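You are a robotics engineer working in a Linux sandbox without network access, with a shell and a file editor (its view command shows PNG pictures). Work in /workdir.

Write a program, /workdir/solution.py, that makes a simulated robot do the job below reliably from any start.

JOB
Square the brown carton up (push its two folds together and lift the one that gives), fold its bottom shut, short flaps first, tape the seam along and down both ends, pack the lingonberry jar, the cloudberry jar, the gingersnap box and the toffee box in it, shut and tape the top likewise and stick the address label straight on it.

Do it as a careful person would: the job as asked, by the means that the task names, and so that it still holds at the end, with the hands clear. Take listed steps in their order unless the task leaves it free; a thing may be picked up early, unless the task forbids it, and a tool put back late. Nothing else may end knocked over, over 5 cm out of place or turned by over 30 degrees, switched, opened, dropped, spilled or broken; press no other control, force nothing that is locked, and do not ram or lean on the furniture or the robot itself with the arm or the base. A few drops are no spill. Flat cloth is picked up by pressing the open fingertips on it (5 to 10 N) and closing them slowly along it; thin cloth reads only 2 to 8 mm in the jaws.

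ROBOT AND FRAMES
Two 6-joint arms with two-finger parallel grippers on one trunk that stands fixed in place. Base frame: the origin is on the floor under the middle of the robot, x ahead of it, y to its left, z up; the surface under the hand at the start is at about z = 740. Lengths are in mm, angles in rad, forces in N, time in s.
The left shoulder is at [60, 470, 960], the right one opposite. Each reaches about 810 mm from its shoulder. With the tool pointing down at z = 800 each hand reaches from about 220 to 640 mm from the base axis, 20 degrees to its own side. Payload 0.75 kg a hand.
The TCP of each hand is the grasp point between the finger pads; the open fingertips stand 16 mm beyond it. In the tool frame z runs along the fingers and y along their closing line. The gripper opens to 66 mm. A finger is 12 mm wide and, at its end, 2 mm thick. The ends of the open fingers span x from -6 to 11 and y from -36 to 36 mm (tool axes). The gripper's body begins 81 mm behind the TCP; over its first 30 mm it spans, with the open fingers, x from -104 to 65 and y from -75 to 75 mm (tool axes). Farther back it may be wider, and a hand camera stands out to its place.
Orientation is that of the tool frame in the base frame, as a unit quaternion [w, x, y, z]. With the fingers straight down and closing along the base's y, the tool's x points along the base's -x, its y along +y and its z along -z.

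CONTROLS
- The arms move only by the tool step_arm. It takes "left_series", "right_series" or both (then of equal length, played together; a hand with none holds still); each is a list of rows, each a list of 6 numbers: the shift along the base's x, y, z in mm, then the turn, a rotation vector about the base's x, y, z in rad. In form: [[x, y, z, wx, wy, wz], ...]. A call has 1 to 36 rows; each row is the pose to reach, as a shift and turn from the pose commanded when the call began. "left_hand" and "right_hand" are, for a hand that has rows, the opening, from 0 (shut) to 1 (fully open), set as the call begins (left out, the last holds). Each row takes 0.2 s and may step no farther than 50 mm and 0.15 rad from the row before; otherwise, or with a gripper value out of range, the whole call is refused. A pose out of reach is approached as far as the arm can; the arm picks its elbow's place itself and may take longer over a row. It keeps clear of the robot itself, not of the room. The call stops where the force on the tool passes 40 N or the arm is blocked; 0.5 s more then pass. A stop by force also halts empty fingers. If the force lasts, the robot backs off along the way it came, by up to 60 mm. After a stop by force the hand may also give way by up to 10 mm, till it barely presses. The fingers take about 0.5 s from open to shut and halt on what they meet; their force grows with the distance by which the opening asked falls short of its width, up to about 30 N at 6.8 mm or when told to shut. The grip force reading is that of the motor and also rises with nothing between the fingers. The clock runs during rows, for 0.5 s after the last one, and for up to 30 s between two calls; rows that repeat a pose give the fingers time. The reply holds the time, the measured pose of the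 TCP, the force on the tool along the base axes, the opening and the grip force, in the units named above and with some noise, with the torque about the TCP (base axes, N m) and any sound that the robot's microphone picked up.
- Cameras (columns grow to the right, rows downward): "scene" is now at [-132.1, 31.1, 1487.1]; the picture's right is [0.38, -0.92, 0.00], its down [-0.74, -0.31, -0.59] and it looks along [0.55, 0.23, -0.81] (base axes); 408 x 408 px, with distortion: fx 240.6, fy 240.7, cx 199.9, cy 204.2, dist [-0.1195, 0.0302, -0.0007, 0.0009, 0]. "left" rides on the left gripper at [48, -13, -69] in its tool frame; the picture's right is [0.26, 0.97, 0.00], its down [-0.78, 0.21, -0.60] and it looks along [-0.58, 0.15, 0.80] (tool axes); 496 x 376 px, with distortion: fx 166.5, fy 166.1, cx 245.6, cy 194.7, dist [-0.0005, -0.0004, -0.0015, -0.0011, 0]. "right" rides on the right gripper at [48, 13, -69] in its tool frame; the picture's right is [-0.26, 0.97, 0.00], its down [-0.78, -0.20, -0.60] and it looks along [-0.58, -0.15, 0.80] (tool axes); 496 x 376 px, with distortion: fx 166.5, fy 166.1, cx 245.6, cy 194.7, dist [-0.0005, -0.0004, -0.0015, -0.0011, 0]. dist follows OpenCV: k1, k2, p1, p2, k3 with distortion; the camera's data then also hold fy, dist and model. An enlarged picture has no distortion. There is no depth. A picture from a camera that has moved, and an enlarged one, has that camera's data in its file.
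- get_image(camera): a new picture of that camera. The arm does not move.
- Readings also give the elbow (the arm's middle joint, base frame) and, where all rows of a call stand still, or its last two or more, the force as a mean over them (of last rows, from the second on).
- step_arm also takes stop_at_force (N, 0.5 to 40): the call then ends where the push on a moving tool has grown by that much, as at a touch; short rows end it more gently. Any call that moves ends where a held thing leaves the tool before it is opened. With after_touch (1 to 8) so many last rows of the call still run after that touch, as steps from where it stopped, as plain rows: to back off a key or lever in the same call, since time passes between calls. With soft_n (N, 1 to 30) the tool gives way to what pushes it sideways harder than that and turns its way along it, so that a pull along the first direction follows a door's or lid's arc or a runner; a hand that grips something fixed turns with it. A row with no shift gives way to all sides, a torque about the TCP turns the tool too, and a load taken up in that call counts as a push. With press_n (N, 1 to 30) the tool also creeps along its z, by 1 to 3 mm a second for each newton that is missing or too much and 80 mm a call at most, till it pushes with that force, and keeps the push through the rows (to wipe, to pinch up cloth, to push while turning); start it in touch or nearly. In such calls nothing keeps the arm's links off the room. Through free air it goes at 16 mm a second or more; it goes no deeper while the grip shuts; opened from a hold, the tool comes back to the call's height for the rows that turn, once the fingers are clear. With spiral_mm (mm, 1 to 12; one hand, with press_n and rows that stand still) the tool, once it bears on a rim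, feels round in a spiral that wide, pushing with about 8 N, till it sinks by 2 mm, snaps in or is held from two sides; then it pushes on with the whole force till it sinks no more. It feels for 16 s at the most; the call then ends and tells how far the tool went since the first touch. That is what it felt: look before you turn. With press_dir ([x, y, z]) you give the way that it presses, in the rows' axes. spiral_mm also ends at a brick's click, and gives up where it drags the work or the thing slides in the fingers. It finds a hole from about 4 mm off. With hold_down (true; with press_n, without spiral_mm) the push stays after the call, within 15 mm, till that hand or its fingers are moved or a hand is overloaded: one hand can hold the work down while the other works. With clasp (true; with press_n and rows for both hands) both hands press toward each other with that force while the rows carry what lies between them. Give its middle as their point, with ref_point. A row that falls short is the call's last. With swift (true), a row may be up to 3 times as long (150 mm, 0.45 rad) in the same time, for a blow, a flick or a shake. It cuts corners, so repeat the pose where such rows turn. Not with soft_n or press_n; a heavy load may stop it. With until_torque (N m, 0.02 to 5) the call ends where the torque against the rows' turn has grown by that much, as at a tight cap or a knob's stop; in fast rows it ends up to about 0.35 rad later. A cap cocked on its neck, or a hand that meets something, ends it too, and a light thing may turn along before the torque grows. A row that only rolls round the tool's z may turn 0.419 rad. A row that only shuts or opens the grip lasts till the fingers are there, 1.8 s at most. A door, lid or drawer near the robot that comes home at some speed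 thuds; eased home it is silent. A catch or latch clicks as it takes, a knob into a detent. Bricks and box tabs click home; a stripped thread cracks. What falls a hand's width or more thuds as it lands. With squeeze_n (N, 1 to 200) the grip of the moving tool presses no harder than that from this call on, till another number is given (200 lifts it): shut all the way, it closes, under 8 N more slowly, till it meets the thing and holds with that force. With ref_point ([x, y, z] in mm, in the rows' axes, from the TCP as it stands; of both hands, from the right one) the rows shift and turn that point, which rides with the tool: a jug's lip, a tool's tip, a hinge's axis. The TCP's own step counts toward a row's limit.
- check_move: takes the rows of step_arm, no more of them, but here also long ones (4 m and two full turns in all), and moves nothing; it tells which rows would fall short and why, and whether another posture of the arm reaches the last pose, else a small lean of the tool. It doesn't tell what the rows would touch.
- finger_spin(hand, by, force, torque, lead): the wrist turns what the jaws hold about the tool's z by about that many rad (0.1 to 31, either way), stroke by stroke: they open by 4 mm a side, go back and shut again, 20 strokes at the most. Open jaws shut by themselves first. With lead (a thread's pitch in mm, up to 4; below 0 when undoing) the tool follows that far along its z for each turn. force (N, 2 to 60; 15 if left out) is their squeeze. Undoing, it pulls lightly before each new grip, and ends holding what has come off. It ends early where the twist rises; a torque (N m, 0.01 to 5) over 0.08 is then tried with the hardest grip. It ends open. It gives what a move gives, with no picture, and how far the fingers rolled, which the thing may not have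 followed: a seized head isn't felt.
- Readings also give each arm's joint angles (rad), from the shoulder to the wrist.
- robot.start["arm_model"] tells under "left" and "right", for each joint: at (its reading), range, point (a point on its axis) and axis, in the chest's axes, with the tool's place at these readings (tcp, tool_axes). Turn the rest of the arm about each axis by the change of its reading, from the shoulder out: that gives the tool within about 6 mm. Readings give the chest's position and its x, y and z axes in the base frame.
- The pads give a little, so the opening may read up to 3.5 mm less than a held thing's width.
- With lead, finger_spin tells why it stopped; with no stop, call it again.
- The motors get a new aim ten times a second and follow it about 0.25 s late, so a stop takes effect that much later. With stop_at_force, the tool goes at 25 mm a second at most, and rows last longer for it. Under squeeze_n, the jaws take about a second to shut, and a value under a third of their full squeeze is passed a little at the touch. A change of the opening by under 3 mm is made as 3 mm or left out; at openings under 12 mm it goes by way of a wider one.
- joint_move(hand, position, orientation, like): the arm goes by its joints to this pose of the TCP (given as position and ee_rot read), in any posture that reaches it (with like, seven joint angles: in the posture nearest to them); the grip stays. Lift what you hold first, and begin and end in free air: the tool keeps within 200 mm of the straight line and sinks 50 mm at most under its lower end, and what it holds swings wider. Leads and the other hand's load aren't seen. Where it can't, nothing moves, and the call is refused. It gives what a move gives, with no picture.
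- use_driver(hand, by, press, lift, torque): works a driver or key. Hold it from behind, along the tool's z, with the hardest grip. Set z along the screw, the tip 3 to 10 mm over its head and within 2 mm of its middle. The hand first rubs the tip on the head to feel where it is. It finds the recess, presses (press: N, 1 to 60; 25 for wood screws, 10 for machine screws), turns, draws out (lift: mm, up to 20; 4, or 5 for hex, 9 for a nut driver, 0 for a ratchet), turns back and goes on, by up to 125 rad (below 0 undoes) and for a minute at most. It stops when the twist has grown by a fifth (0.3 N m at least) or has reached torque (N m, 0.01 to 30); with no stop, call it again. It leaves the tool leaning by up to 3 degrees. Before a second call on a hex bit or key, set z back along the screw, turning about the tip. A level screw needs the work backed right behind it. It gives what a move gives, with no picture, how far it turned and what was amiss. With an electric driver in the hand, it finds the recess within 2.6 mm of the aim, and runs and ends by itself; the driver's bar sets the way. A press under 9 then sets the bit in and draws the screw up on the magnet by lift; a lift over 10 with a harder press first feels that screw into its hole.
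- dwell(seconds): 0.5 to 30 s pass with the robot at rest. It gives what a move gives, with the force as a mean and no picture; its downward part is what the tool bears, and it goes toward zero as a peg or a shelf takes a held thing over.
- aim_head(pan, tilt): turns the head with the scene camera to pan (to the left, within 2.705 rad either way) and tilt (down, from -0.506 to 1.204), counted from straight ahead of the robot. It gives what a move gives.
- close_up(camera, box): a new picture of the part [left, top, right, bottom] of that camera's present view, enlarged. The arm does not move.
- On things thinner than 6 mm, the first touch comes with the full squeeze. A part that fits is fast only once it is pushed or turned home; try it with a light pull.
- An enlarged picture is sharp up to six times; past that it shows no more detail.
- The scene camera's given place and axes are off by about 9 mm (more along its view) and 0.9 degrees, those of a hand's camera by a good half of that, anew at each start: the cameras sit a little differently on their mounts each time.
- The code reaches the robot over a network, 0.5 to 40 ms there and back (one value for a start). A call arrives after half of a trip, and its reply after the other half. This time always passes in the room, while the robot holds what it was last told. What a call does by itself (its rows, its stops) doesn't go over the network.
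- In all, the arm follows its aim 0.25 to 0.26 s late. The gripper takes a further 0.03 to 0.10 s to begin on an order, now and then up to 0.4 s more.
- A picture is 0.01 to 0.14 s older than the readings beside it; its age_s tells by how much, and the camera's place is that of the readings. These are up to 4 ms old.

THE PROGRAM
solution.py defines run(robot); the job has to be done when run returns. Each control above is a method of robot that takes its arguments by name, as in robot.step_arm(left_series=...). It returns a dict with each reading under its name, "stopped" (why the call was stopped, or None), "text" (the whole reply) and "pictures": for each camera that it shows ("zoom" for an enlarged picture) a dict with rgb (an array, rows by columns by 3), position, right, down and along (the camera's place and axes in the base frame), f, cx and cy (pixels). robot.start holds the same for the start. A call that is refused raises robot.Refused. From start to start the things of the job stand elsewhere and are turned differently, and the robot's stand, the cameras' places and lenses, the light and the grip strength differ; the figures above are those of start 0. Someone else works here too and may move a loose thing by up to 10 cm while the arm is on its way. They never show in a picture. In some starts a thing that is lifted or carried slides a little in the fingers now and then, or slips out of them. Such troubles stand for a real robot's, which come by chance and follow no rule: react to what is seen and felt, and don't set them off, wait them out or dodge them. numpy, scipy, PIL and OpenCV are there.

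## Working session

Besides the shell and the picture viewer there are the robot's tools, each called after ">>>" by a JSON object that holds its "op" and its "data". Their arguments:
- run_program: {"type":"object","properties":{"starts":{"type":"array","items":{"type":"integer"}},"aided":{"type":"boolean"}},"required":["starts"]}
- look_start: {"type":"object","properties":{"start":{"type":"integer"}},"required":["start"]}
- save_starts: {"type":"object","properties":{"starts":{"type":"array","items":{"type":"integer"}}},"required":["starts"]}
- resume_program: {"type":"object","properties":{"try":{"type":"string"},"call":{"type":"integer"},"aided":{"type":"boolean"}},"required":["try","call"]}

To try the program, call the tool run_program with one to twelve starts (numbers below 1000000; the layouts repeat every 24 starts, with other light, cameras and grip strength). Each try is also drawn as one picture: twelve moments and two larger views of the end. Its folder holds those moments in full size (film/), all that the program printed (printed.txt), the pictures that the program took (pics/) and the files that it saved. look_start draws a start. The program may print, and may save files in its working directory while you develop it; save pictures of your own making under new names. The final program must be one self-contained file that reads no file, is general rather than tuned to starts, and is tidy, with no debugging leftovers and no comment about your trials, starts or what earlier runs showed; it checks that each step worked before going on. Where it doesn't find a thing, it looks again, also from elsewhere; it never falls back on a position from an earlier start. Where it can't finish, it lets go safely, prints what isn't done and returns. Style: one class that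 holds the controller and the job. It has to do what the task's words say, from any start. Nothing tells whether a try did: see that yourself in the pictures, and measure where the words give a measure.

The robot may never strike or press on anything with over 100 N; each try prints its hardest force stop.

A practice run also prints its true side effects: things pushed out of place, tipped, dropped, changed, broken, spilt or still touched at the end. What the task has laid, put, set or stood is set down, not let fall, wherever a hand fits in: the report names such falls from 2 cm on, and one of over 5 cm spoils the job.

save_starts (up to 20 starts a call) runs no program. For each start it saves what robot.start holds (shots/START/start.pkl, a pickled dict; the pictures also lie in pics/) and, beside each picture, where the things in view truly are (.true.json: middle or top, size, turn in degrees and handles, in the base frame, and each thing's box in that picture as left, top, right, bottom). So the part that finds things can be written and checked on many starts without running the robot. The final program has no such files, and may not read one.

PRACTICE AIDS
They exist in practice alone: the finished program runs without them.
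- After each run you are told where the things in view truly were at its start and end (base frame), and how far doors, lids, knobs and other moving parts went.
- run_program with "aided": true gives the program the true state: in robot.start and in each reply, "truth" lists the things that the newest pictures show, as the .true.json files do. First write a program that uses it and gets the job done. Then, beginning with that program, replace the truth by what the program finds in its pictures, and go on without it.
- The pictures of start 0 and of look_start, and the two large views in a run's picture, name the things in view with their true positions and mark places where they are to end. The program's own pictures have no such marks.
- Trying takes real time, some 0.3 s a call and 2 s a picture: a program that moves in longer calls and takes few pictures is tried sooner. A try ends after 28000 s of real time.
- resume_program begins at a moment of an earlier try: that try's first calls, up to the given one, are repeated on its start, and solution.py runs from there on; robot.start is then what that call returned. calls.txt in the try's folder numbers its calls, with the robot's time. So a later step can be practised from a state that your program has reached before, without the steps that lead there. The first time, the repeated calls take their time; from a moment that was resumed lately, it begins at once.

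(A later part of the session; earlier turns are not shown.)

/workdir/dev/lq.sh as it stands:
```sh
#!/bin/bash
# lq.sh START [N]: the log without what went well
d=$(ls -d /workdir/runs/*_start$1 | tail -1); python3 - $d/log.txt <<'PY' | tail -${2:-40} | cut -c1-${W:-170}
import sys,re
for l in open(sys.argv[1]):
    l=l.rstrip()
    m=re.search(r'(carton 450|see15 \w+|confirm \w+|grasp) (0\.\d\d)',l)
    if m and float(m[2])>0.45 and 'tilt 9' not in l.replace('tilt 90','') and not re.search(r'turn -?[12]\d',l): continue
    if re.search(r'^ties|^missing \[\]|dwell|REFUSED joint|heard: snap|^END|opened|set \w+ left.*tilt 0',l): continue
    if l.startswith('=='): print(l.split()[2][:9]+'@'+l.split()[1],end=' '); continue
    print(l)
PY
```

>>> {"op": "run_program", "data": {"starts": [240,242,244,246,248,250,253,254,256,258,260,262], "aided": true}}

```text
start 240: the program ran to its end; ended at 802 s after 467 calls; force stops 0; side effects: none; picture: runs/132_start240/film.png
truly, at the start (base frame, mm): brown carton middle [310.0, -20.0, 742.0], turned -90.0 degrees; lingonberry jar middle [322.0, 435.0, 781.0], turned -98.0 degrees; brown carton inside top [265.0, -20.0, 813.0], turned -90.0 degrees; cloudberry jar middle [307.0, 326.0, 781.0], turned -98.0 degrees; gingersnap box middle [236.0, 447.0, 768.0], turned -98.0 degrees; toffee box middle [221.0, 338.0, 765.0], turned -98.0 degrees; address label middle [434.0, 280.0, 815.0], turned -90.0 degrees; blue tape gun middle [330.0, -360.0, 769.0], turned 5.0 degrees; preserve board middle [273.0, 386.0, 744.0], turned -98.0 degrees; yellow t-shirt middle [557.0, -569.0, 781.0], its own corners (two of the hem, then the upper outer ends) [[561.0, -633.0, 745.0], [561.0, -580.0, 745.0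], [661.0, -548.0, 745.0], [482.0, -626.0, 745.0]], the middle of its top edge [569.0, -503.0, 746.0], 18% lying open; washing tub middle [570.0, -577.0, 775.0], turned 0.0 degrees; label feeder middle [460.0, 280.0, 777.0], turned -90.0 degrees; brown carton right top flap middle [392.0, -190.0, 744.0], turned to -0.0 degrees (shut 90.0, open 0.0); brown carton right wall middle [310.0, -190.0, 744.0], turned to 2.0 degrees (shut 90.0, open 0.0); brown carton back top flap middle [396.0, -160.0, 751.0], turned to 0.0 degrees (shut 90.0, open 0.0); brown carton back wall middle [310.0, -160.0, 751.0], turned to 178.0 degrees (shut 90.0, open 0.0)
truly, at the end (base frame, mm): brown carton middle [422.0, -103.0, 792.0], turned -53.0 degrees; lingonberry jar middle [326.0, 435.0, 781.0], turned -97.0 degrees; brown carton inside top [365.0, -147.0, 748.0], turned -53.0 degrees; cloudberry jar middle [302.0, 172.0, 773.0], turned -123.0 degrees; gingersnap box middle [240.0, 445.0, 768.0], turned -97.0 degrees; toffee box middle [379.0, 49.0, 757.0], turned -88.0 degrees; address label middle [434.0, 280.0, 815.0], turned -90.0 degrees; preserve board middle [278.0, 385.0, 744.0], turned -97.0 degrees; blue tape gun middle [347.0, -352.0, 769.0], turned 15.0 degrees; brown carton right top flap middle [428.0, -230.0, 875.0], turned to -0.0 degrees (shut 90.0, open 0.0); brown carton back top flap middle [285.0, -214.0, 858.0], turned to -65.0 degrees (shut 90.0, open 0.0); yellow t-shirt middle [557.0, -569.0, 781.0], its own corners (two of the hem, then the upper outer ends) [[561.0, -633.0, 745.0], [561.0, -580.0, 745.0], [661.0, -548.0, 745.0], [482.0, -626.0, 745.0]], the middle of its top edge [569.0, -503.0, 746.0], 18% lying open; label feeder middle [460.0, 280.0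, 777.0], turned -90.0 degrees; washing tub middle [570.0, -577.0, 775.0], turned 0.0 degrees; brown carton right wall middle [428.0, -230.0, 792.0], turned to 88.1 degrees (shut 90.0, open 0.0); brown carton back wall middle [310.0, -194.0, 792.0], turned to 91.9 degrees (shut 90.0, open 0.0)
truly, parts that move: brown carton right top flap turns from 90 (shut) to 0 (open) degrees: -0 at the start, -0 to -0 on the way, -0 at the end; brown carton right wall turns from 90 (shut) to 0 (open) degrees: 2 at the start, 2 to 88.1 on the way, 88.1 at the end; brown carton back top flap turns from 90 (shut) to 0 (open) degrees: 0 at the start, -113.4 to 4.2 on the way, -65 at the end; brown carton back wall turns from 90 (shut) to 0 (open) degrees: 178 at the start, 45 to 178 on the way, 91.9 at the end; brown carton back bottom flap turns from 90 (shut) to 0 (open) degrees: 0 at the start, -1.5 to 90.6 on the way, 90 at the end; brown carton right bottom flap turns from 90 (shut) to 0 (open) degrees: -0 at the start, -0 to 155 on the way, 89.9 at the end; brown carton left wall turns from 90 (shut) to 0 (open) degrees: 2 at the start, 2 to 135.1 on the way, 88.1 at the end; brown carton left top flap turns from 90 (shut) to 0 (open) degrees: 0 at the start, 0 to 0.7 on the way, 0.7 at the end
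END

start 242: the program ran to its end; ended at 1170 s after 627 calls; force stops 0; side effects: none; picture: runs/132_start242/film.png
truly, at the start (base frame, mm): brown carton middle [416.0, -94.0, 742.0], turned -120.0 degrees; lingonberry jar middle [385.0, 278.0, 781.0], turned -94.0 degrees; brown carton inside top [377.0, -71.0, 813.0], turned -120.0 degrees; cloudberry jar middle [376.0, 168.0, 781.0], turned -94.0 degrees; gingersnap box middle [298.0, 285.0, 768.0], turned -94.0 degrees; toffee box middle [290.0, 175.0, 765.0], turned -94.0 degrees; address label middle [508.0, 156.0, 815.0], turned -106.0 degrees; preserve board middle [339.0, 227.0, 744.0], turned -94.0 degrees; brown carton left bottom flap middle [360.0, -26.0, 748.0], turned to 0.0 degrees (shut 90.0, open 0.0); brown carton front bottom flap middle [341.0, -50.0, 742.0], turned to 0.0 degrees (shut 90.0, open 0.0); label feeder middle [533.0, 149.0, 777.0], turned -106.0 degrees; brown carton back bottom flap middle [270.0, -171.0, 751.0], turned to 0.0 degrees (shut 90.0, open 0.0); brown carton left wall middle [431.0, -68.0, 748.0], turned to 2.0 degrees (shut 90.0, open 0.0); brown carton back wall middle [345.0, -215.0, 751.0], turned to 178.0 degrees (shut 90.0, open 0.0); brown carton left top flap middle [502.0, -110.0, 748.0], turned to 0.0 degrees (shut 90.0, open 0.0); brown carton front top flap middle [490.0, -138.0, 742.0], turned to 0.0 degrees (shut 90.0, open 0.0)
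truly, at the end (base frame, mm): brown carton middle [399.0, -99.0, 792.0], turned -56.0 degrees; lingonberry jar middle [315.0, -159.0, 776.0], turned -93.0 degrees; address label middle [316.0, -151.0, 845.0], turned -145.0 degrees; blue tape gun middle [414.0, -449.0, 769.0], turned 12.0 degrees; brown carton right top flap middle [377.0, -196.0, 839.0], turned to 90.0 degrees (shut 90.0, open 0.0); brown carton right wall middle [398.0, -225.0, 792.0], turned to 88.6 degrees (shut 90.0, open 0.0); brown carton back top flap middle [311.0, -163.0, 843.0], turned to 90.3 degrees (shut 90.0, open 0.0)
truly, parts that move: brown carton left bottom flap turns from 90 (shut) to 0 (open) degrees: 0 at the start, -4.6 to 149 on the way, 89.7 at the end; brown carton front bottom flap turns from 90 (shut) to 0 (open) degrees: 0 at the start, -0.6 to 90.6 on the way, 90 at the end; brown carton back bottom flap turns from 90 (shut) to 0 (open) degrees: 0 at the start, -1.7 to 90.7 on the way, 90 at the end; brown carton left wall turns from 90 (shut) to 0 (open) degrees: 2 at the start, 2 to 135.1 on the way, 88.6 at the end; brown carton back wall turns from 90 (shut) to 0 (open) degrees: 178 at the start, 45 to 178 on the way, 91.4 at the end; brown carton left top flap turns from 90 (shut) to 0 (open) degrees: 0 at the start, 0 to 134.2 on the way, 90 at the end; brown carton front top flap turns from 90 (shut) to 0 (open) degrees: 0 at the start, -103.9 to 91 on the way, 90.3 at the end; brown carton back top flap turns from 90 (shut) to 0 (open) degrees: 0 at the start, -114.8 to 90.6 on the way, 90.3 at the end
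END

start 244: the program ran to its end; ended at 1166 s after 601 calls; force stops 0; side effects: none; picture: runs/132_start244/film.png
truly, at the start (base frame, mm): brown carton middle [468.0, 2.0, 742.0], turned -96.0 degrees; lingonberry jar middle [381.0, 371.0, 781.0], turned -86.0 degrees; brown carton inside top [423.0, 6.0, 813.0], turned -96.0 degrees; cloudberry jar middle [389.0, 261.0, 781.0], turned -86.0 degrees; gingersnap box middle [294.0, 364.0, 768.0], turned -86.0 degrees; toffee box middle [303.0, 255.0, 765.0], turned -86.0 degrees; address label middle [507.0, 249.0, 815.0], turned -78.0 degrees; brown carton front bottom flap middle [382.0, 11.0, 742.0], turned to 0.0 degrees (shut 90.0, open 0.0); brown carton left bottom flap middle [389.0, 41.0, 748.0], turned to 0.0 degrees (shut 90.0, open 0.0); brown carton back bottom flap middle [366.0, -128.0, 751.0], turned to 0.0 degrees (shut 90.0, open 0.0); brown carton left wall middle [471.0, 31.0, 748.0], turned to 2.0 degrees (shut 90.0, open 0.0); brown carton back wall middle [452.0, -138.0, 751.0], turned to 178.0 degrees (shut 90.0, open 0.0); preserve board middle [343.0, 313.0, 744.0], turned -86.0 degrees; label feeder middle [532.0, 254.0, 777.0], turned -78.0 degrees; brown carton left top flap middle [553.0, 22.0, 748.0], turned to 0.0 degrees (shut 90.0, open 0.0); brown carton front top flap middle [553.0, -8.0, 742.0], turned to 0.0 degrees (shut 90.0, open 0.0)
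truly, at the end (base frame, mm): brown carton middle [403.0, -94.0, 792.0], turned -56.0 degrees; lingonberry jar middle [322.0, -155.0, 776.0], turned -98.0 degrees; address label middle [321.0, -149.0, 845.0], turned -145.0 degrees; blue tape gun middle [398.0, -354.0, 769.0], turned 17.0 degrees; preserve board middle [344.0, 313.0, 744.0], turned -86.0 degrees; brown carton right top flap middle [382.0, -193.0, 839.0], turned to 89.9 degrees (shut 90.0, open 0.0); brown carton right wall middle [403.0, -221.0, 792.0], turned to 87.2 degrees (shut 90.0, open 0.0); brown carton back top flap middle [318.0, -160.0, 843.0], turned to 90.2 degrees (shut 90.0, open 0.0)
truly, parts that move: brown carton front bottom flap turns from 90 (shut) to 0 (open) degrees: 0 at the start, -1.9 to 90.4 on the way, 90 at the end; brown carton left bottom flap turns from 90 (shut) to 0 (open) degrees: 0 at the start, 0 to 151.9 on the way, 89.7 at the end; brown carton back bottom flap turns from 90 (shut) to 0 (open) degrees: 0 at the start, -1.6 to 90.6 on the way, 90 at the end; brown carton left wall turns from 90 (shut) to 0 (open) degrees: 2 at the start, 2 to 135 on the way, 87.2 at the end; brown carton back wall turns from 90 (shut) to 0 (open) degrees: 178 at the start, 45 to 178 on the way, 92.8 at the end; brown carton left top flap turns from 90 (shut) to 0 (open) degrees: 0 at the start, 0 to 132.2 on the way, 89.9 at the end; brown carton front top flap turns from 90 (shut) to 0 (open) degrees: 0 at the start, -103.9 to 90.7 on the way, 90.2 at the end; brown carton right bottom flap turns from 90 (shut) to 0 (open) degrees: -0 at the start, -0 to 159.8 on the way, 89.7 at the end
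END

start 246: the program ran to its end; ended at 1081 s after 575 calls; force stops 0; side effects: none; picture: runs/132_start246/film.png
truly, at the start (base frame, mm): brown carton middle [388.0, -152.0, 742.0], turned -80.0 degrees; lingonberry jar middle [379.0, 193.0, 781.0], turned -87.0 degrees; brown carton inside top [344.0, -160.0, 813.0], turned -80.0 degrees; cloudberry jar middle [385.0, 83.0, 781.0], turned -87.0 degrees; gingersnap box middle [292.0, 188.0, 768.0], turned -87.0 degrees; toffee box middle [298.0, 78.0, 765.0], turned -87.0 degrees; address label middle [517.0, 141.0, 815.0], turned -111.0 degrees; brown carton left bottom flap middle [302.0, -137.0, 748.0], turned to 0.0 degrees (shut 90.0, open 0.0); brown carton front bottom flap middle [303.0, -168.0, 742.0], turned to 0.0 degrees (shut 90.0, open 0.0); preserve board middle [340.0, 136.0, 744.0], turned -87.0 degrees; brown carton left wall middle [383.0, -123.0, 748.0], turned to 2.0 degrees (shut 90.0, open 0.0); brown carton back bottom flap middle [328.0, -305.0, 751.0], turned to 0.0 degrees (shut 90.0, open 0.0); brown carton back wall middle [413.0, -290.0, 751.0], turned to 178.0 degrees (shut 90.0, open 0.0); brown carton left top flap middle [464.0, -108.0, 748.0], turned to 0.0 degrees (shut 90.0, open 0.0); brown carton front top flap middle [473.0, -137.0, 742.0], turned to 0.0 degrees (shut 90.0, open 0.0); label feeder middle [542.0, 131.0, 777.0], turned -111.0 degrees
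truly, at the end (base frame, mm): brown carton middle [411.0, -84.0, 792.0], turned -53.0 degrees; lingonberry jar middle [335.0, -144.0, 776.0], turned -50.0 degrees; address label middle [332.0, -141.0, 845.0], turned -144.0 degrees; blue tape gun middle [453.0, -546.0, 769.0], turned 9.0 degrees; brown carton right top flap middle [394.0, -182.0, 839.0], turned to 90.0 degrees (shut 90.0, open 0.0); brown carton right wall middle [416.0, -210.0, 792.0], turned to 87.9 degrees (shut 90.0, open 0.0); brown carton back top flap middle [327.0, -152.0, 843.0], turned to 90.3 degrees (shut 90.0, open 0.0)
truly, parts that move: brown carton left bottom flap turns from 90 (shut) to 0 (open) degrees: 0 at the start, -3.5 to 152.7 on the way, 89.7 at the end; brown carton front bottom flap turns from 90 (shut) to 0 (open) degrees: 0 at the start, -1.4 to 90.4 on the way, 90 at the end; brown carton left wall turns from 90 (shut) to 0 (open) degrees: 2 at the start, 2 to 135.1 on the way, 87.9 at the end; brown carton back bottom flap turns from 90 (shut) to 0 (open) degrees: 0 at the start, -1.7 to 90.5 on the way, 90 at the end; brown carton back wall turns from 90 (shut) to 0 (open) degrees: 178 at the start, 45 to 178 on the way, 92.1 at the end; brown carton left top flap turns from 90 (shut) to 0 (open) degrees: 0 at the start, 0 to 135.7 on the way, 90 at the end; brown carton front top flap turns from 90 (shut) to 0 (open) degrees: 0 at the start, -105 to 90.8 on the way, 90.2 at the end; brown carton back top flap turns from 90 (shut) to 0 (open) degrees: 0 at the start, -113.3 to 90.5 on the way, 90.3 at the end
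END

start 248: the program ran to its end; ended at 1121 s after 594 calls; force stops 0; side effects: none; picture: runs/132_start248/film.png
truly, at the start (base frame, mm): brown carton middle [443.0, -133.0, 742.0], turned -89.0 degrees; lingonberry jar middle [321.0, 153.0, 781.0], turned 87.0 degrees; brown carton inside top [398.0, -134.0, 813.0], turned -89.0 degrees; cloudberry jar middle [327.0, 263.0, 781.0], turned 87.0 degrees; gingersnap box middle [408.0, 148.0, 768.0], turned 87.0 degrees; toffee box middle [414.0, 258.0, 765.0], turned 87.0 degrees; address label middle [518.0, 77.0, 815.0], turned -84.0 degrees; preserve board middle [366.0, 206.0, 744.0], turned 87.0 degrees; brown carton left bottom flap middle [360.0, -105.0, 748.0], turned to 0.0 degrees (shut 90.0, open 0.0); label feeder middle [544.0, 79.0, 777.0], turned -84.0 degrees; brown carton front bottom flap middle [356.0, -135.0, 742.0], turned to 0.0 degrees (shut 90.0, open 0.0); brown carton left wall middle [442.0, -103.0, 748.0], turned to 2.0 degrees (shut 90.0, open 0.0); brown carton back bottom flap middle [359.0, -275.0, 751.0], turned to 0.0 degrees (shut 90.0, open 0.0); brown carton back wall middle [445.0, -273.0, 751.0], turned to 178.0 degrees (shut 90.0, open 0.0); brown carton left top flap middle [524.0, -102.0, 748.0], turned to 0.0 degrees (shut 90.0, open 0.0); brown carton front top flap middle [529.0, -132.0, 742.0], turned to 0.0 degrees (shut 90.0, open 0.0)
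truly, at the end (base frame, mm): brown carton middle [400.0, -94.0, 792.0], turned -55.0 degrees; cloudberry jar middle [324.0, -151.0, 776.0], turned 88.0 degrees; address label middle [318.0, -148.0, 845.0], turned -145.0 degrees; blue tape gun middle [427.0, -538.0, 769.0], turned 2.0 degrees; brown carton right top flap middle [379.0, -193.0, 839.0], turned to 89.9 degrees (shut 90.0, open 0.0); brown carton right wall middle [401.0, -221.0, 792.0], turned to 87.3 degrees (shut 90.0, open 0.0); brown carton back top flap middle [315.0, -161.0, 843.0], turned to 90.3 degrees (shut 90.0, open 0.0); brown carton back wall middle [286.0, -181.0, 792.0], turned to 92.7 degrees (shut 90.0, open 0.0)
truly, parts that move: brown carton left bottom flap turns from 90 (shut) to 0 (open) degrees: 0 at the start, -3.4 to 149.6 on the way, 89.7 at the end; brown carton front bottom flap turns from 90 (shut) to 0 (open) degrees: 0 at the start, -1.6 to 90.4 on the way, 90 at the end; brown carton left wall turns from 90 (shut) to 0 (open) degrees: 2 at the start, 2 to 135.1 on the way, 87.3 at the end; brown carton back bottom flap turns from 90 (shut) to 0 (open) degrees: 0 at the start, -1.7 to 90.5 on the way, 90 at the end; brown carton back wall turns from 90 (shut) to 0 (open) degrees: 178 at the start, 45 to 178 on the way, 92.7 at the end; brown carton left top flap turns from 90 (shut) to 0 (open) degrees: 0 at the start, 0 to 133.2 on the way, 89.9 at the end; brown carton front top flap turns from 90 (shut) to 0 (open) degrees: 0 at the start, -105.1 to 90.7 on the way, 90.2 at the end; brown carton right bottom flap turns from 90 (shut) to 0 (open) degrees: -0 at the start, -0 to 161.3 on the way, 89.7 at the end
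END

start 250: the program ran to its end; ended at 1122 s after 576 calls; force stops 0; side effects: none; picture: runs/132_start250/film.png
truly, at the start (base frame, mm): brown carton middle [390.0, -224.0, 742.0], turned -64.0 degrees; lingonberry jar middle [351.0, 146.0, 781.0], turned -93.0 degrees; brown carton inside top [350.0, -244.0, 813.0], turned -64.0 degrees; cloudberry jar middle [346.0, 37.0, 781.0], turned -93.0 degrees; gingersnap box middle [264.0, 150.0, 768.0], turned -93.0 degrees; toffee box middle [259.0, 40.0, 765.0], turned -93.0 degrees; address label middle [458.0, 92.0, 815.0], turned -87.0 degrees; brown carton back bottom flap middle [374.0, -388.0, 751.0], turned to 0.0 degrees (shut 90.0, open 0.0); brown carton back wall middle [452.0, -349.0, 751.0], turned to 178.0 degrees (shut 90.0, open 0.0); brown carton front bottom flap middle [312.0, -262.0, 742.0], turned to 0.0 degrees (shut 90.0, open 0.0); brown carton left bottom flap middle [302.0, -234.0, 748.0], turned to 0.0 degrees (shut 90.0, open 0.0); brown carton left wall middle [376.0, -197.0, 748.0], turned to 2.0 degrees (shut 90.0, open 0.0); brown carton back top flap middle [529.0, -311.0, 751.0], turned to 0.0 degrees (shut 90.0, open 0.0); brown carton front top flap middle [467.0, -186.0, 742.0], turned to 0.0 degrees (shut 90.0, open 0.0); brown carton left top flap middle [450.0, -161.0, 748.0], turned to 0.0 degrees (shut 90.0, open 0.0); preserve board middle [306.0, 93.0, 744.0], turned -93.0 degrees
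truly, at the end (base frame, mm): brown carton middle [401.0, -98.0, 792.0], turned -54.0 degrees; lingonberry jar middle [316.0, -163.0, 776.0], turned -41.0 degrees; address label middle [316.0, -152.0, 845.0], turned -144.0 degrees; blue tape gun middle [425.0, -593.0, 769.0], turned 5.0 degrees; brown carton right top flap middle [382.0, -197.0, 839.0], turned to 89.9 degrees (shut 90.0, open 0.0); brown carton right wall middle [404.0, -225.0, 792.0], turned to 87.3 degrees (shut 90.0, open 0.0); brown carton back top flap middle [317.0, -166.0, 843.0], turned to 90.3 degrees (shut 90.0, open 0.0); brown carton back wall middle [288.0, -187.0, 792.0], turned to 92.7 degrees (shut 90.0, open 0.0)
truly, parts that move: brown carton back bottom flap turns from 90 (shut) to 0 (open) degrees: 0 at the start, -1.6 to 90.5 on the way, 90 at the end; brown carton back wall turns from 90 (shut) to 0 (open) degrees: 178 at the start, 45 to 178 on the way, 92.7 at the end; brown carton front bottom flap turns from 90 (shut) to 0 (open) degrees: 0 at the start, -2.4 to 90.4 on the way, 90 at the end; brown carton left bottom flap turns from 90 (shut) to 0 (open) degrees: 0 at the start, 0 to 146.2 on the way, 89.7 at the end; brown carton left wall turns from 90 (shut) to 0 (open) degrees: 2 at the start, 2 to 135.1 on the way, 87.3 at the end; brown carton back top flap turns from 90 (shut) to 0 (open) degrees: 0 at the start, -113.1 to 90.4 on the way, 90.3 at the end; brown carton front top flap turns from 90 (shut) to 0 (open) degrees: 0 at the start, -100.9 to 90.7 on the way, 90.2 at the end; brown carton left top flap turns from 90 (shut) to 0 (open) degrees: 0 at the start, 0 to 133.1 on the way, 89.9 at the end
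END

start 253: the program ran to its end; ended at 1246 s after 637 calls; force stops 1, the hardest at 40 N; side effects: none; picture: runs/132_start253/film.png
truly, at the start (base frame, mm): brown carton middle [348.0, -205.0, 742.0], turned -83.0 degrees; lingonberry jar middle [304.0, -1.0, 781.0], turned 94.0 degrees; brown carton inside top [303.0, -210.0, 813.0], turned -83.0 degrees; cloudberry jar middle [296.0, 109.0, 781.0], turned 94.0 degrees; gingersnap box middle [391.0, 5.0, 768.0], turned 94.0 degrees; toffee box middle [383.0, 115.0, 765.0], turned 94.0 degrees; address label middle [504.0, 106.0, 815.0], turned -87.0 degrees; brown carton back top flap middle [451.0, -333.0, 751.0], turned to 0.0 degrees (shut 90.0, open 0.0); brown carton back wall middle [365.0, -344.0, 751.0], turned to 178.0 degrees (shut 90.0, open 0.0); preserve board middle [342.0, 57.0, 744.0], turned 94.0 degrees; blue tape gun middle [383.0, -573.0, 769.0], turned 12.0 degrees; brown carton back bottom flap middle [279.0, -354.0, 751.0], turned to 0.0 degrees (shut 90.0, open 0.0); brown carton front top flap middle [433.0, -194.0, 742.0], turned to 0.0 degrees (shut 90.0, open 0.0); parcel leaflet middle [714.0, -249.0, 873.0], turned -78.0 degrees; brown carton left top flap middle [426.0, -165.0, 748.0], turned to 0.0 degrees (shut 90.0, open 0.0); brown carton left wall middle [344.0, -175.0, 748.0], turned to 2.0 degrees (shut 90.0, open 0.0)
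truly, at the end (base frame, mm): brown carton middle [411.0, -133.0, 792.0], turned -54.0 degrees; lingonberry jar middle [335.0, -194.0, 776.0], turned 162.0 degrees; address label middle [329.0, -190.0, 845.0], turned -144.0 degrees; blue tape gun middle [380.0, -570.0, 769.0], turned 12.0 degrees; brown carton right top flap middle [392.0, -232.0, 839.0], turned to 89.9 degrees (shut 90.0, open 0.0); brown carton back top flap middle [327.0, -201.0, 843.0], turned to 90.2 degrees (shut 90.0, open 0.0); brown carton right wall middle [414.0, -260.0, 792.0], turned to 87.2 degrees (shut 90.0, open 0.0); brown carton back wall middle [298.0, -222.0, 792.0], turned to 92.8 degrees (shut 90.0, open 0.0)
truly, parts that move: brown carton back top flap turns from 90 (shut) to 0 (open) degrees: 0 at the start, -111.8 to 90.4 on the way, 90.2 at the end; brown carton back wall turns from 90 (shut) to 0 (open) degrees: 178 at the start, 45 to 178 on the way, 92.8 at the end; brown carton back bottom flap turns from 90 (shut) to 0 (open) degrees: 0 at the start, -1.6 to 90.6 on the way, 90 at the end; brown carton front top flap turns from 90 (shut) to 0 (open) degrees: 0 at the start, -101.7 to 90.7 on the way, 90.2 at the end; brown carton left top flap turns from 90 (shut) to 0 (open) degrees: 0 at the start, 0 to 135 on the way, 89.9 at the end; brown carton left wall turns from 90 (shut) to 0 (open) degrees: 2 at the start, 2 to 135 on the way, 87.2 at the end; brown carton front bottom flap turns from 90 (shut) to 0 (open) degrees: 0 at the start, -1.5 to 90.4 on the way, 90 at the end; brown carton left bottom flap turns from 90 (shut) to 0 (open) degrees: 0 at the start, 0 to 148.8 on the way, 89.7 at the end
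END

start 254: the program ran to its end; ended at 1159 s after 632 calls; force stops 0; side effects: none; picture: runs/132_start254/film.png
truly, at the start (base frame, mm): brown carton middle [413.0, -78.0, 742.0], turned -80.0 degrees; lingonberry jar middle [404.0, 296.0, 781.0], turned -87.0 degrees; brown carton inside top [369.0, -85.0, 813.0], turned -80.0 degrees; cloudberry jar middle [409.0, 186.0, 781.0], turned -87.0 degrees; gingersnap box middle [317.0, 292.0, 768.0], turned -87.0 degrees; toffee box middle [322.0, 182.0, 765.0], turned -87.0 degrees; address label middle [529.0, 271.0, 815.0], turned -111.0 degrees; brown carton left bottom flap middle [327.0, -62.0, 748.0], turned to 0.0 degrees (shut 90.0, open 0.0); brown carton front bottom flap middle [328.0, -92.0, 742.0], turned to 0.0 degrees (shut 90.0, open 0.0); brown carton left wall middle [408.0, -48.0, 748.0], turned to 2.0 degrees (shut 90.0, open 0.0); brown carton back bottom flap middle [352.0, -230.0, 751.0], turned to 0.0 degrees (shut 90.0, open 0.0); brown carton back wall middle [437.0, -216.0, 751.0], turned to 178.0 degrees (shut 90.0, open 0.0); label feeder middle [553.0, 261.0, 777.0], turned -111.0 degrees; brown carton left top flap middle [490.0, -35.0, 748.0], turned to 0.0 degrees (shut 90.0, open 0.0); brown carton front top flap middle [499.0, -64.0, 742.0], turned to 0.0 degrees (shut 90.0, open 0.0); brown carton back top flap middle [522.0, -202.0, 751.0], turned to 0.0 degrees (shut 90.0, open 0.0)
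truly, at the end (base frame, mm): brown carton middle [394.0, -89.0, 792.0], turned -53.0 degrees; lingonberry jar middle [323.0, -148.0, 776.0], turned -90.0 degrees; address label middle [314.0, -147.0, 845.0], turned -143.0 degrees; blue tape gun middle [396.0, -415.0, 769.0], turned 16.0 degrees; brown carton right top flap middle [377.0, -188.0, 839.0], turned to 89.9 degrees (shut 90.0, open 0.0); brown carton right wall middle [400.0, -216.0, 792.0], turned to 87.6 degrees (shut 90.0, open 0.0); brown carton back top flap middle [311.0, -158.0, 843.0], turned to 90.3 degrees (shut 90.0, open 0.0)
truly, parts that move: brown carton left bottom flap turns from 90 (shut) to 0 (open) degrees: 0 at the start, -3.2 to 153.9 on the way, 89.7 at the end; brown carton front bottom flap turns from 90 (shut) to 0 (open) degrees: 0 at the start, -2 to 90.4 on the way, 90 at the end; brown carton left wall turns from 90 (shut) to 0 (open) degrees: 2 at the start, 2 to 135 on the way, 87.6 at the end; brown carton back bottom flap turns from 90 (shut) to 0 (open) degrees: 0 at the start, -1.8 to 90.6 on the way, 90 at the end; brown carton back wall turns from 90 (shut) to 0 (open) degrees: 178 at the start, 45 to 178 on the way, 92.4 at the end; brown carton left top flap turns from 90 (shut) to 0 (open) degrees: 0 at the start, -2 to 135.5 on the way, 89.9 at the end; brown carton front top flap turns from 90 (shut) to 0 (open) degrees: 0 at the start, -104.5 to 90.7 on the way, 90.2 at the end; brown carton back top flap turns from 90 (shut) to 0 (open) degrees: 0 at the start, -112.1 to 90.4 on the way, 90.3 at the end
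END

start 256: the program ran to its end; ended at 1190 s after 598 calls; force stops 0; side effects: none; picture: runs/132_start256/film.png
truly, at the start (base frame, mm): brown carton middle [347.0, -225.0, 742.0], turned -119.0 degrees; lingonberry jar middle [326.0, 111.0, 781.0], turned -89.0 degrees; brown carton inside top [308.0, -203.0, 813.0], turned -119.0 degrees; cloudberry jar middle [329.0, 1.0, 781.0], turned -89.0 degrees; gingersnap box middle [240.0, 109.0, 768.0], turned -89.0 degrees; toffee box middle [242.0, -1.0, 765.0], turned -89.0 degrees; address label middle [474.0, 16.0, 815.0], turned -78.0 degrees; preserve board middle [286.0, 55.0, 744.0], turned -89.0 degrees; label feeder middle [499.0, 21.0, 777.0], turned -78.0 degrees; brown carton left bottom flap middle [289.0, -158.0, 748.0], turned to 0.0 degrees (shut 90.0, open 0.0); brown carton back top flap middle [355.0, -389.0, 751.0], turned to 0.0 degrees (shut 90.0, open 0.0); brown carton left wall middle [362.0, -198.0, 748.0], turned to 2.0 degrees (shut 90.0, open 0.0); brown carton back wall middle [279.0, -347.0, 751.0], turned to 178.0 degrees (shut 90.0, open 0.0); brown carton front bottom flap middle [271.0, -183.0, 742.0], turned to 0.0 degrees (shut 90.0, open 0.0); brown carton front top flap middle [423.0, -266.0, 742.0], turned to 0.0 degrees (shut 90.0, open 0.0); brown carton left top flap middle [434.0, -238.0, 748.0], turned to 0.0 degrees (shut 90.0, open 0.0)
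truly, at the end (base frame, mm): brown carton middle [456.0, -119.0, 792.0], turned -65.0 degrees; cloudberry jar middle [367.0, -165.0, 776.0], turned -40.0 degrees; address label middle [373.0, -153.0, 845.0], turned -153.0 degrees; blue tape gun middle [367.0, -683.0, 769.0], turned 7.0 degrees; brown carton right top flap middle [418.0, -213.0, 839.0], turned to 89.9 degrees (shut 90.0, open 0.0); brown carton right wall middle [434.0, -245.0, 792.0], turned to 87.2 degrees (shut 90.0, open 0.0); brown carton back top flap middle [360.0, -170.0, 843.0], turned to 90.2 degrees (shut 90.0, open 0.0)
truly, parts that move: brown carton left bottom flap turns from 90 (shut) to 0 (open) degrees: 0 at the start, 0 to 147.2 on the way, 89.7 at the end; brown carton back top flap turns from 90 (shut) to 0 (open) degrees: 0 at the start, -110.9 to 90.4 on the way, 90.2 at the end; brown carton left wall turns from 90 (shut) to 0 (open) degrees: 2 at the start, 2 to 135.1 on the way, 87.2 at the end; brown carton back wall turns from 90 (shut) to 0 (open) degrees: 178 at the start, 45 to 178 on the way, 92.8 at the end; brown carton front bottom flap turns from 90 (shut) to 0 (open) degrees: 0 at the start, -1.5 to 90.4 on the way, 90 at the end; brown carton front top flap turns from 90 (shut) to 0 (open) degrees: 0 at the start, -100 to 90.8 on the way, 90.2 at the end; brown carton left top flap turns from 90 (shut) to 0 (open) degrees: 0 at the start, 0 to 132.1 on the way, 89.9 at the end; brown carton back bottom flap turns from 90 (shut) to 0 (open) degrees: 0 at the start, -1.4 to 90.5 on the way, 90 at the end
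END

start 258: the program ran to its end; ended at 1162 s after 626 calls; force stops 0; side effects: none; picture: runs/132_start258/film.png
truly, at the start (base frame, mm): brown carton middle [403.0, -3.0, 742.0], turned -100.0 degrees; lingonberry jar middle [371.0, 348.0, 781.0], turned -89.0 degrees; brown carton inside top [359.0, 5.0, 813.0], turned -100.0 degrees; cloudberry jar middle [373.0, 238.0, 781.0], turned -89.0 degrees; gingersnap box middle [284.0, 346.0, 768.0], turned -89.0 degrees; toffee box middle [286.0, 236.0, 765.0], turned -89.0 degrees; address label middle [515.0, 246.0, 815.0], turned -110.0 degrees; brown carton left bottom flap middle [327.0, 41.0, 748.0], turned to 0.0 degrees (shut 90.0, open 0.0); brown carton left wall middle [408.0, 27.0, 748.0], turned to 2.0 degrees (shut 90.0, open 0.0); brown carton front bottom flap middle [318.0, 12.0, 742.0], turned to 0.0 degrees (shut 90.0, open 0.0); brown carton back bottom flap middle [294.0, -126.0, 751.0], turned to 0.0 degrees (shut 90.0, open 0.0); brown carton back wall middle [379.0, -141.0, 751.0], turned to 178.0 degrees (shut 90.0, open 0.0); brown carton left top flap middle [489.0, 13.0, 748.0], turned to 0.0 degrees (shut 90.0, open 0.0); brown carton front top flap middle [488.0, -18.0, 742.0], turned to 0.0 degrees (shut 90.0, open 0.0); preserve board middle [330.0, 292.0, 744.0], turned -89.0 degrees; brown carton back top flap middle [464.0, -155.0, 751.0], turned to 0.0 degrees (shut 90.0, open 0.0)
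truly, at the end (base frame, mm): brown carton middle [399.0, -88.0, 792.0], turned -53.0 degrees; lingonberry jar middle [325.0, -148.0, 776.0], turned -95.0 degrees; address label middle [319.0, -146.0, 845.0], turned -143.0 degrees; preserve board middle [330.0, 292.0, 744.0], turned -89.0 degrees; blue tape gun middle [480.0, -353.0, 769.0], turned 18.0 degrees; brown carton right top flap middle [382.0, -187.0, 839.0], turned to 90.0 degrees (shut 90.0, open 0.0); brown carton right wall middle [404.0, -215.0, 792.0], turned to 87.2 degrees (shut 90.0, open 0.0); brown carton back top flap middle [316.0, -157.0, 843.0], turned to 90.3 degrees (shut 90.0, open 0.0); brown carton back wall middle [288.0, -179.0, 792.0], turned to 92.8 degrees (shut 90.0, open 0.0)
truly, parts that move: brown carton left bottom flap turns from 90 (shut) to 0 (open) degrees: 0 at the start, -2.3 to 158.9 on the way, 89.7 at the end; brown carton left wall turns from 90 (shut) to 0 (open) degrees: 2 at the start, 2 to 135.1 on the way, 87.2 at the end; brown carton front bottom flap turns from 90 (shut) to 0 (open) degrees: 0 at the start, -4.2 to 90.5 on the way, 90 at the end; brown carton back bottom flap turns from 90 (shut) to 0 (open) degrees: 0 at the start, -1.5 to 90.4 on the way, 90 at the end; brown carton back wall turns from 90 (shut) to 0 (open) degrees: 178 at the start, 45 to 178 on the way, 92.8 at the end; brown carton left top flap turns from 90 (shut) to 0 (open) degrees: 0 at the start, 0 to 135.4 on the way, 90 at the end; brown carton front top flap turns from 90 (shut) to 0 (open) degrees: 0 at the start, -105.9 to 90.8 on the way, 90.2 at the end; brown carton back top flap turns from 90 (shut) to 0 (open) degrees: 0 at the start, -113.5 to 90.4 on the way, 90.3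 at the end
END

start 260: the program ran to its end; ended at 1174 s after 619 calls; force stops 0; side effects: none; picture: runs/132_start260/film.png
truly, at the start (base frame, mm): brown carton middle [438.0, -160.0, 742.0], turned -75.0 degrees; lingonberry jar middle [434.0, 189.0, 781.0], turned -93.0 degrees; brown carton inside top [395.0, -171.0, 813.0], turned -75.0 degrees; cloudberry jar middle [429.0, 80.0, 781.0], turned -93.0 degrees; gingersnap box middle [347.0, 194.0, 768.0], turned -93.0 degrees; toffee box middle [342.0, 84.0, 765.0], turned -93.0 degrees; address label middle [537.0, 179.0, 815.0], turned -87.0 degrees; preserve board middle [389.0, 137.0, 744.0], turned -93.0 degrees; brown carton left bottom flap middle [351.0, -152.0, 748.0], turned to 0.0 degrees (shut 90.0, open 0.0); brown carton front bottom flap middle [355.0, -182.0, 742.0], turned to 0.0 degrees (shut 90.0, open 0.0); brown carton left wall middle [430.0, -131.0, 748.0], turned to 2.0 degrees (shut 90.0, open 0.0); brown carton left top flap middle [510.0, -110.0, 748.0], turned to 0.0 degrees (shut 90.0, open 0.0); label feeder middle [563.0, 180.0, 777.0], turned -87.0 degrees; brown carton back bottom flap middle [391.0, -317.0, 751.0], turned to 0.0 degrees (shut 90.0, open 0.0); brown carton front top flap middle [522.0, -138.0, 742.0], turned to 0.0 degrees (shut 90.0, open 0.0); brown carton back wall middle [474.0, -295.0, 751.0], turned to 178.0 degrees (shut 90.0, open 0.0)
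truly, at the end (base frame, mm): brown carton middle [408.0, -74.0, 792.0], turned -54.0 degrees; lingonberry jar middle [326.0, -136.0, 776.0], turned 173.0 degrees; address label middle [328.0, -131.0, 845.0], turned -144.0 degrees; blue tape gun middle [459.0, -490.0, 769.0], turned 11.0 degrees; brown carton right top flap middle [389.0, -173.0, 839.0], turned to 90.0 degrees (shut 90.0, open 0.0); brown carton right wall middle [411.0, -201.0, 792.0], turned to 87.2 degrees (shut 90.0, open 0.0); brown carton back top flap middle [324.0, -142.0, 843.0], turned to 90.3 degrees (shut 90.0, open 0.0)
truly, parts that move: brown carton left bottom flap turns from 90 (shut) to 0 (open) degrees: 0 at the start, -3.3 to 157.3 on the way, 89.7 at the end; brown carton front bottom flap turns from 90 (shut) to 0 (open) degrees: 0 at the start, -1.5 to 90.4 on the way, 90 at the end; brown carton left wall turns from 90 (shut) to 0 (open) degrees: 2 at the start, 2 to 135.1 on the way, 87.2 at the end; brown carton left top flap turns from 90 (shut) to 0 (open) degrees: 0 at the start, 0 to 135.8 on the way, 90 at the end; brown carton back bottom flap turns from 90 (shut) to 0 (open) degrees: 0 at the start, -1.5 to 90.4 on the way, 90 at the end; brown carton front top flap turns from 90 (shut) to 0 (open) degrees: 0 at the start, -106.7 to 90.8 on the way, 90.3 at the end; brown carton back wall turns from 90 (shut) to 0 (open) degrees: 178 at the start, 45 to 178 on the way, 92.8 at the end; brown carton back top flap turns from 90 (shut) to 0 (open) degrees: 0 at the start, -113.6 to 90.5 on the way, 90.3 at the end
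END

start 262: the program ran to its end; ended at 1158 s after 611 calls; force stops 0; side effects: none; picture: runs/132_start262/film.png
truly, at the start (base frame, mm): brown carton middle [380.0, -128.0, 742.0], turned -105.0 degrees; lingonberry jar middle [336.0, 235.0, 781.0], turned -76.0 degrees; brown carton inside top [337.0, -117.0, 813.0], turned -105.0 degrees; cloudberry jar middle [363.0, 128.0, 781.0], turned -76.0 degrees; gingersnap box middle [251.0, 213.0, 768.0], turned -76.0 degrees; toffee box middle [279.0, 106.0, 765.0], turned -76.0 degrees; address label middle [520.0, 124.0, 815.0], turned -119.0 degrees; preserve board middle [309.0, 171.0, 744.0], turned -76.0 degrees; label feeder middle [543.0, 111.0, 777.0], turned -119.0 degrees; brown carton left bottom flap middle [309.0, -77.0, 748.0], turned to 0.0 degrees (shut 90.0, open 0.0); brown carton front bottom flap middle [297.0, -105.0, 742.0], turned to 0.0 degrees (shut 90.0, open 0.0); brown carton left wall middle [388.0, -99.0, 748.0], turned to 2.0 degrees (shut 90.0, open 0.0); brown carton back bottom flap middle [260.0, -240.0, 751.0], turned to 0.0 degrees (shut 90.0, open 0.0); brown carton back wall middle [343.0, -263.0, 751.0], turned to 178.0 degrees (shut 90.0, open 0.0); brown carton left top flap middle [468.0, -121.0, 748.0], turned to 0.0 degrees (shut 90.0, open 0.0); brown carton front top flap middle [463.0, -151.0, 742.0], turned to 0.0 degrees (shut 90.0, open 0.0)
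truly, at the end (base frame, mm): brown carton middle [390.0, -90.0, 792.0], turned -53.0 degrees; lingonberry jar middle [322.0, -145.0, 776.0], turned -66.0 degrees; address label middle [309.0, -147.0, 845.0], turned -143.0 degrees; blue tape gun middle [407.0, -549.0, 769.0], turned 1.0 degrees; brown carton right top flap middle [374.0, -189.0, 839.0], turned to 89.9 degrees (shut 90.0, open 0.0); brown carton right wall middle [396.0, -217.0, 792.0], turned to 87.5 degrees (shut 90.0, open 0.0); brown carton back top flap middle [308.0, -160.0, 843.0], turned to 90.2 degrees (shut 90.0, open 0.0); brown carton back wall middle [279.0, -181.0, 792.0], turned to 92.5 degrees (shut 90.0, open 0.0)
truly, parts that move: brown carton left bottom flap turns from 90 (shut) to 0 (open) degrees: 0 at the start, 0 to 149.3 on the way, 89.7 at the end; brown carton front bottom flap turns from 90 (shut) to 0 (open) degrees: 0 at the start, -1.5 to 90.5 on the way, 90 at the end; brown carton left wall turns from 90 (shut) to 0 (open) degrees: 2 at the start, 2 to 135 on the way, 87.5 at the end; brown carton back bottom flap turns from 90 (shut) to 0 (open) degrees: 0 at the start, -1.5 to 90.6 on the way, 90 at the end; brown carton back wall turns from 90 (shut) to 0 (open) degrees: 178 at the start, 45 to 178 on the way, 92.5 at the end; brown carton left top flap turns from 90 (shut) to 0 (open) degrees: 0 at the start, 0 to 129.1 on the way, 89.9 at the end; brown carton front top flap turns from 90 (shut) to 0 (open) degrees: 0 at the start, -101.5 to 90.7 on the way, 90.2 at the end; brown carton back top flap turns from 90 (shut) to 0 (open) degrees: 0 at the start, -111.8 to 90.4 on the way, 90.2 at the end
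END
```

```bash
cd /workdir; grep 'Mishap\|STOP\|Giving' runs/132_start*/log.txt; for d in runs/132_start*; do echo $d; tail -2 $d/log.txt | cut -c1-200; done; cd dev; W=170 ./lq.sh 240 | tail -80
```

```text
runs/132_start240/log.txt:Mishap: the toffee box has been moved.
runs/132_start240/log.txt:STOP 410 stopped in row 6 (right hand): the held thing left the tool; the commanded pose is now the
runs/132_start240/log.txt:Mishap: the toffee box has slipped out.
runs/132_start240/log.txt:Mishap: there is no room to take the toffee box.
runs/132_start240/log.txt:Mishap: the hand has come down on the toffee box.
runs/132_start250/log.txt:Mishap: the gingersnap box has been moved.
runs/132_start253/log.txt:STOP 90 stopped in row 4 (left hand): the force on the tool passed its limit at 40 N (the readings
runs/132_start253/log.txt:STOP 382 stopped in row 5 (right hand): the held thing left the tool; the commanded pose is now the
runs/132_start253/log.txt:Mishap: the toffee box has slipped out.
runs/132_start260/log.txt:STOP 296 stopped in row 6 (left hand): the held thing left the tool; the commanded pose is now the 
runs/132_start260/log.txt:Mishap: the toffee box has slipped out.
runs/132_start240
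Not done: pack the gingersnap box, pack the toffee box, pack the lingonberry jar, pack the cloudberry jar, shut and tape the top, stick the label on.
END
runs/132_start242
The carton is packed, taped and labelled.
END
runs/132_start244
The carton is packed, taped and labelled.
END
runs/132_start246
The carton is packed, taped and labelled.
END
runs/132_start248
The carton is packed, taped and labelled.
END
runs/132_start250
The carton is packed, taped and labelled.
END
runs/132_start253
The carton is packed, taped and labelled.
END
runs/132_start254
The carton is packed, taped and labelled.
END
runs/132_start256
The carton is packed, taped and labelled.
END
runs/132_start258
The carton is packed, taped and labelled.
END
runs/132_start260
The carton is packed, taped and labelled.
END
runs/132_start262
The carton is packed, taped and labelled.
END
drag@42 drag@55 square_up@68 stand_up@108 stand_up@117    pick carry the carton 2 1
stand_up@133    pick carry the carton 5 1
fold_shor@145 fold_long@155 tape@170    pick take the tape gun 1 (12, 12)
174    confirm gun 0.44 [ 322. -357.] [-1. -0.  0.] 1 tilt 0
176    confirm gun 0.37 [ 320. -359.] [-3. -2.  0.] 0 tilt 0
   pick put the tape gun back 9
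roll_over@255    pick clasp the carton 3 {'left': (0, 56), 'right': (70, 33)}
stand_up@284    pick carry the carton -0 0
stand_up@296 splay@308 pack@316 pack@334 pack@344 pack@361 pack@378 383    confirm toffee 0.23 [279.  34.] [-41.  -6.   0.] 0 tilt 0
Mishap: the toffee box has been moved.
395    see15 toffee 0.12 [280.  22.] [-84. -27.   0.] -2 tilt 0
397    see150 toffee 0.84 [365.  49.] [ 1. -0.  0.] 1 tilt 0
pack@400 STOP 410 stopped in row 6 (right hand): the held thing left the tool; the commanded pose is now the
Mishap: the toffee box has slipped out.
pack@429 Mishap: there is no room to take the toffee box.
pack@445 Mishap: the hand has come down on the toffee box.
pack@467 Not done: pack the gingersnap box, pack the toffee box, pack the lingonberry jar, pack the cloudberry jar, shut and tape the top, stick the label on.
```

View /workdir/runs/132_start240/film.png

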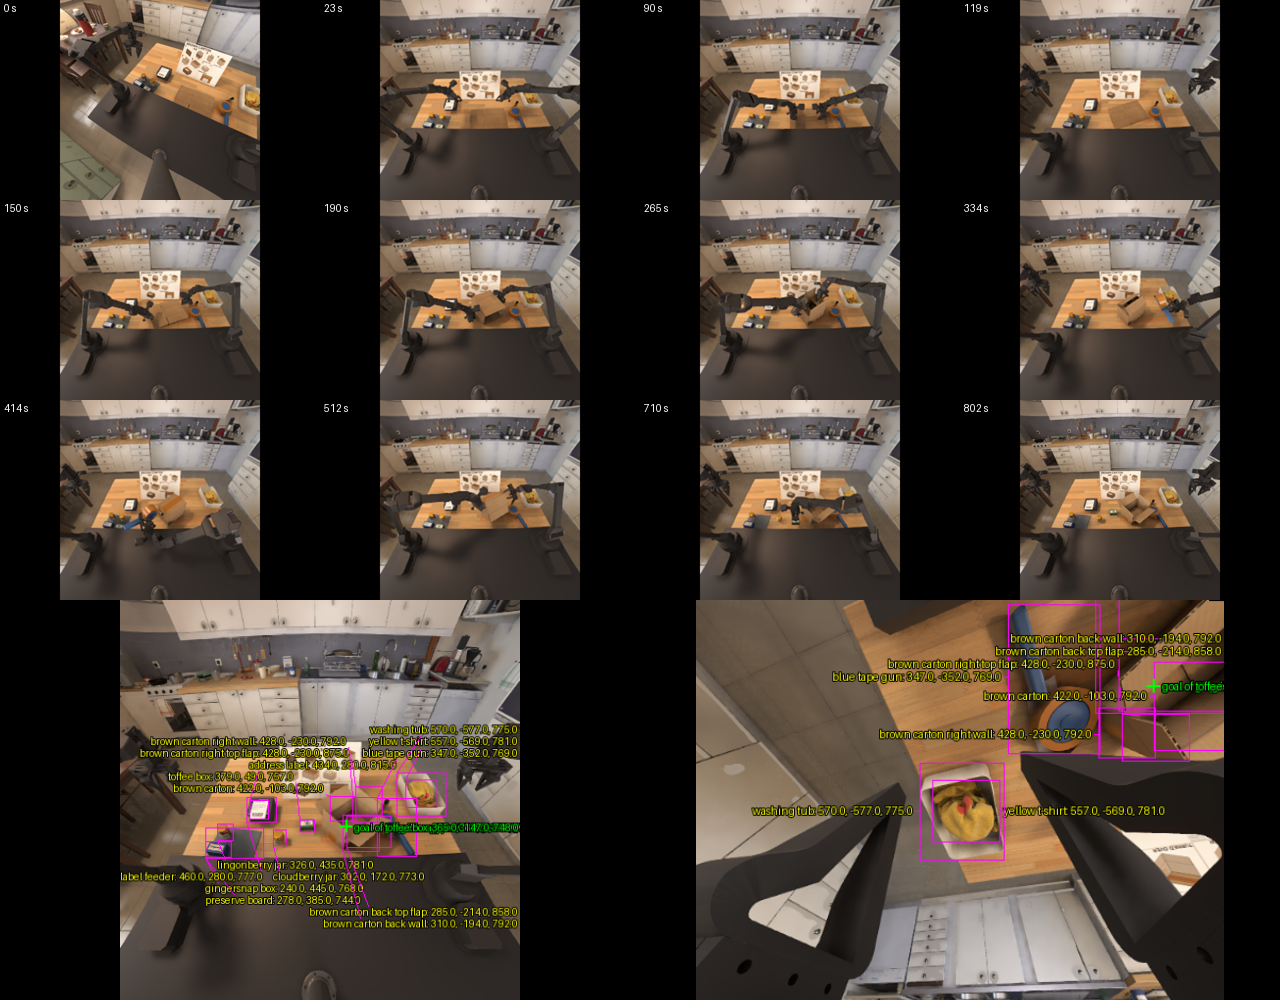

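```bash
cd /workdir; awk '/at378|pack@378/{f=1} f' runs/132_start240/log.txt | cut -c1-220 | head -150; grep -n "def " dev/c5_job.py
```

```text
5:    def pick(self, what, ways, grips, touch=(), without=(), **options):
12:    def begin(self, starts, opening):
17:    def go_to_carton(self, starts, opening):
21:    def leave_carton(self, expected, *others, flaps=()):
26:    def work(self, poses, **options):
30:    def press(self, poses, stride, **options):
35:    def rise(self, hands, by, stride=12):
38:    def across(self):
42:    def reach_across(self):
45:    def come_down(self, hand, name, pose):
56:    def touch_down(self, poses):
58:        def pressing(hand):
71:    def slide(self, paths):
81:    def squaring(self):
89:    def drag(self):
96:    def square_up(self):
111:    def lift_fold(self, shove, keys, height):
113:        def at(lean, squeeze, sink=2.5):
146:    def bend_over(self, shove, keys, lean):
148:        def at(*leans):
160:    def workplace(self):
172:    def turn(self, goal):
182:    def stand_up(self):
206:    def roll_over(self):
235:    def with_flaps(self, angle, flaps):
238:    def fold_short_flaps(self):
239:        def at(*angles):
253:    def fold_long_flaps(self):
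279:    def splay(self):
280:        def at(*angles):
293:    def take_gun(self):
309:    def hang_gun(self):
316:    def put_gun_back(self, aside=None):
318:        def way():
337:    def tidy_gun(self):
341:    def slide_gun(self):
350:    def rehang_gun(self):
364:    def fetch_gun(self):
375:    def move_gun_aside(self):
384:    def roller(self):
388:    def guide(self, *stations, force=0.0, **options):
400:    def stick(self, way, lean, most):
411:    def roll_on(self, force, *stations):
422:    def hold_down(self, hold, opening):
431:    def let_go(self):
437:    def tape(self):
477:    def take_item(self, hand, name, dips):
487:    def lift_item(self, hand, name, pose, bulk):
498:    def has_item(self, hand, name):
503:    def set_item(self, hand, name, frame, path, packing=False):
521:    def left_dips(self, name):
526:    def shift_item(self, name, place, dips):
534:    def draw_out(self, name, place):
545:    def right_jar(self, name):
558:    def set_aside(self, name):
565:    def unpacked(self):
569:    def pack(self):
600:    def label(self):
625:    def lay_label(self, path):
627:        def on(x, z=0.0):
652:    def init_job(self):
658:    def astray(self, place, step):
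663:    def gun_step(self, usual):
673:    def next_step(self):
693:    def let_everything_go(self):
715:    def do_job(self):
733:    def undone(self):
739:    def run(self):
```

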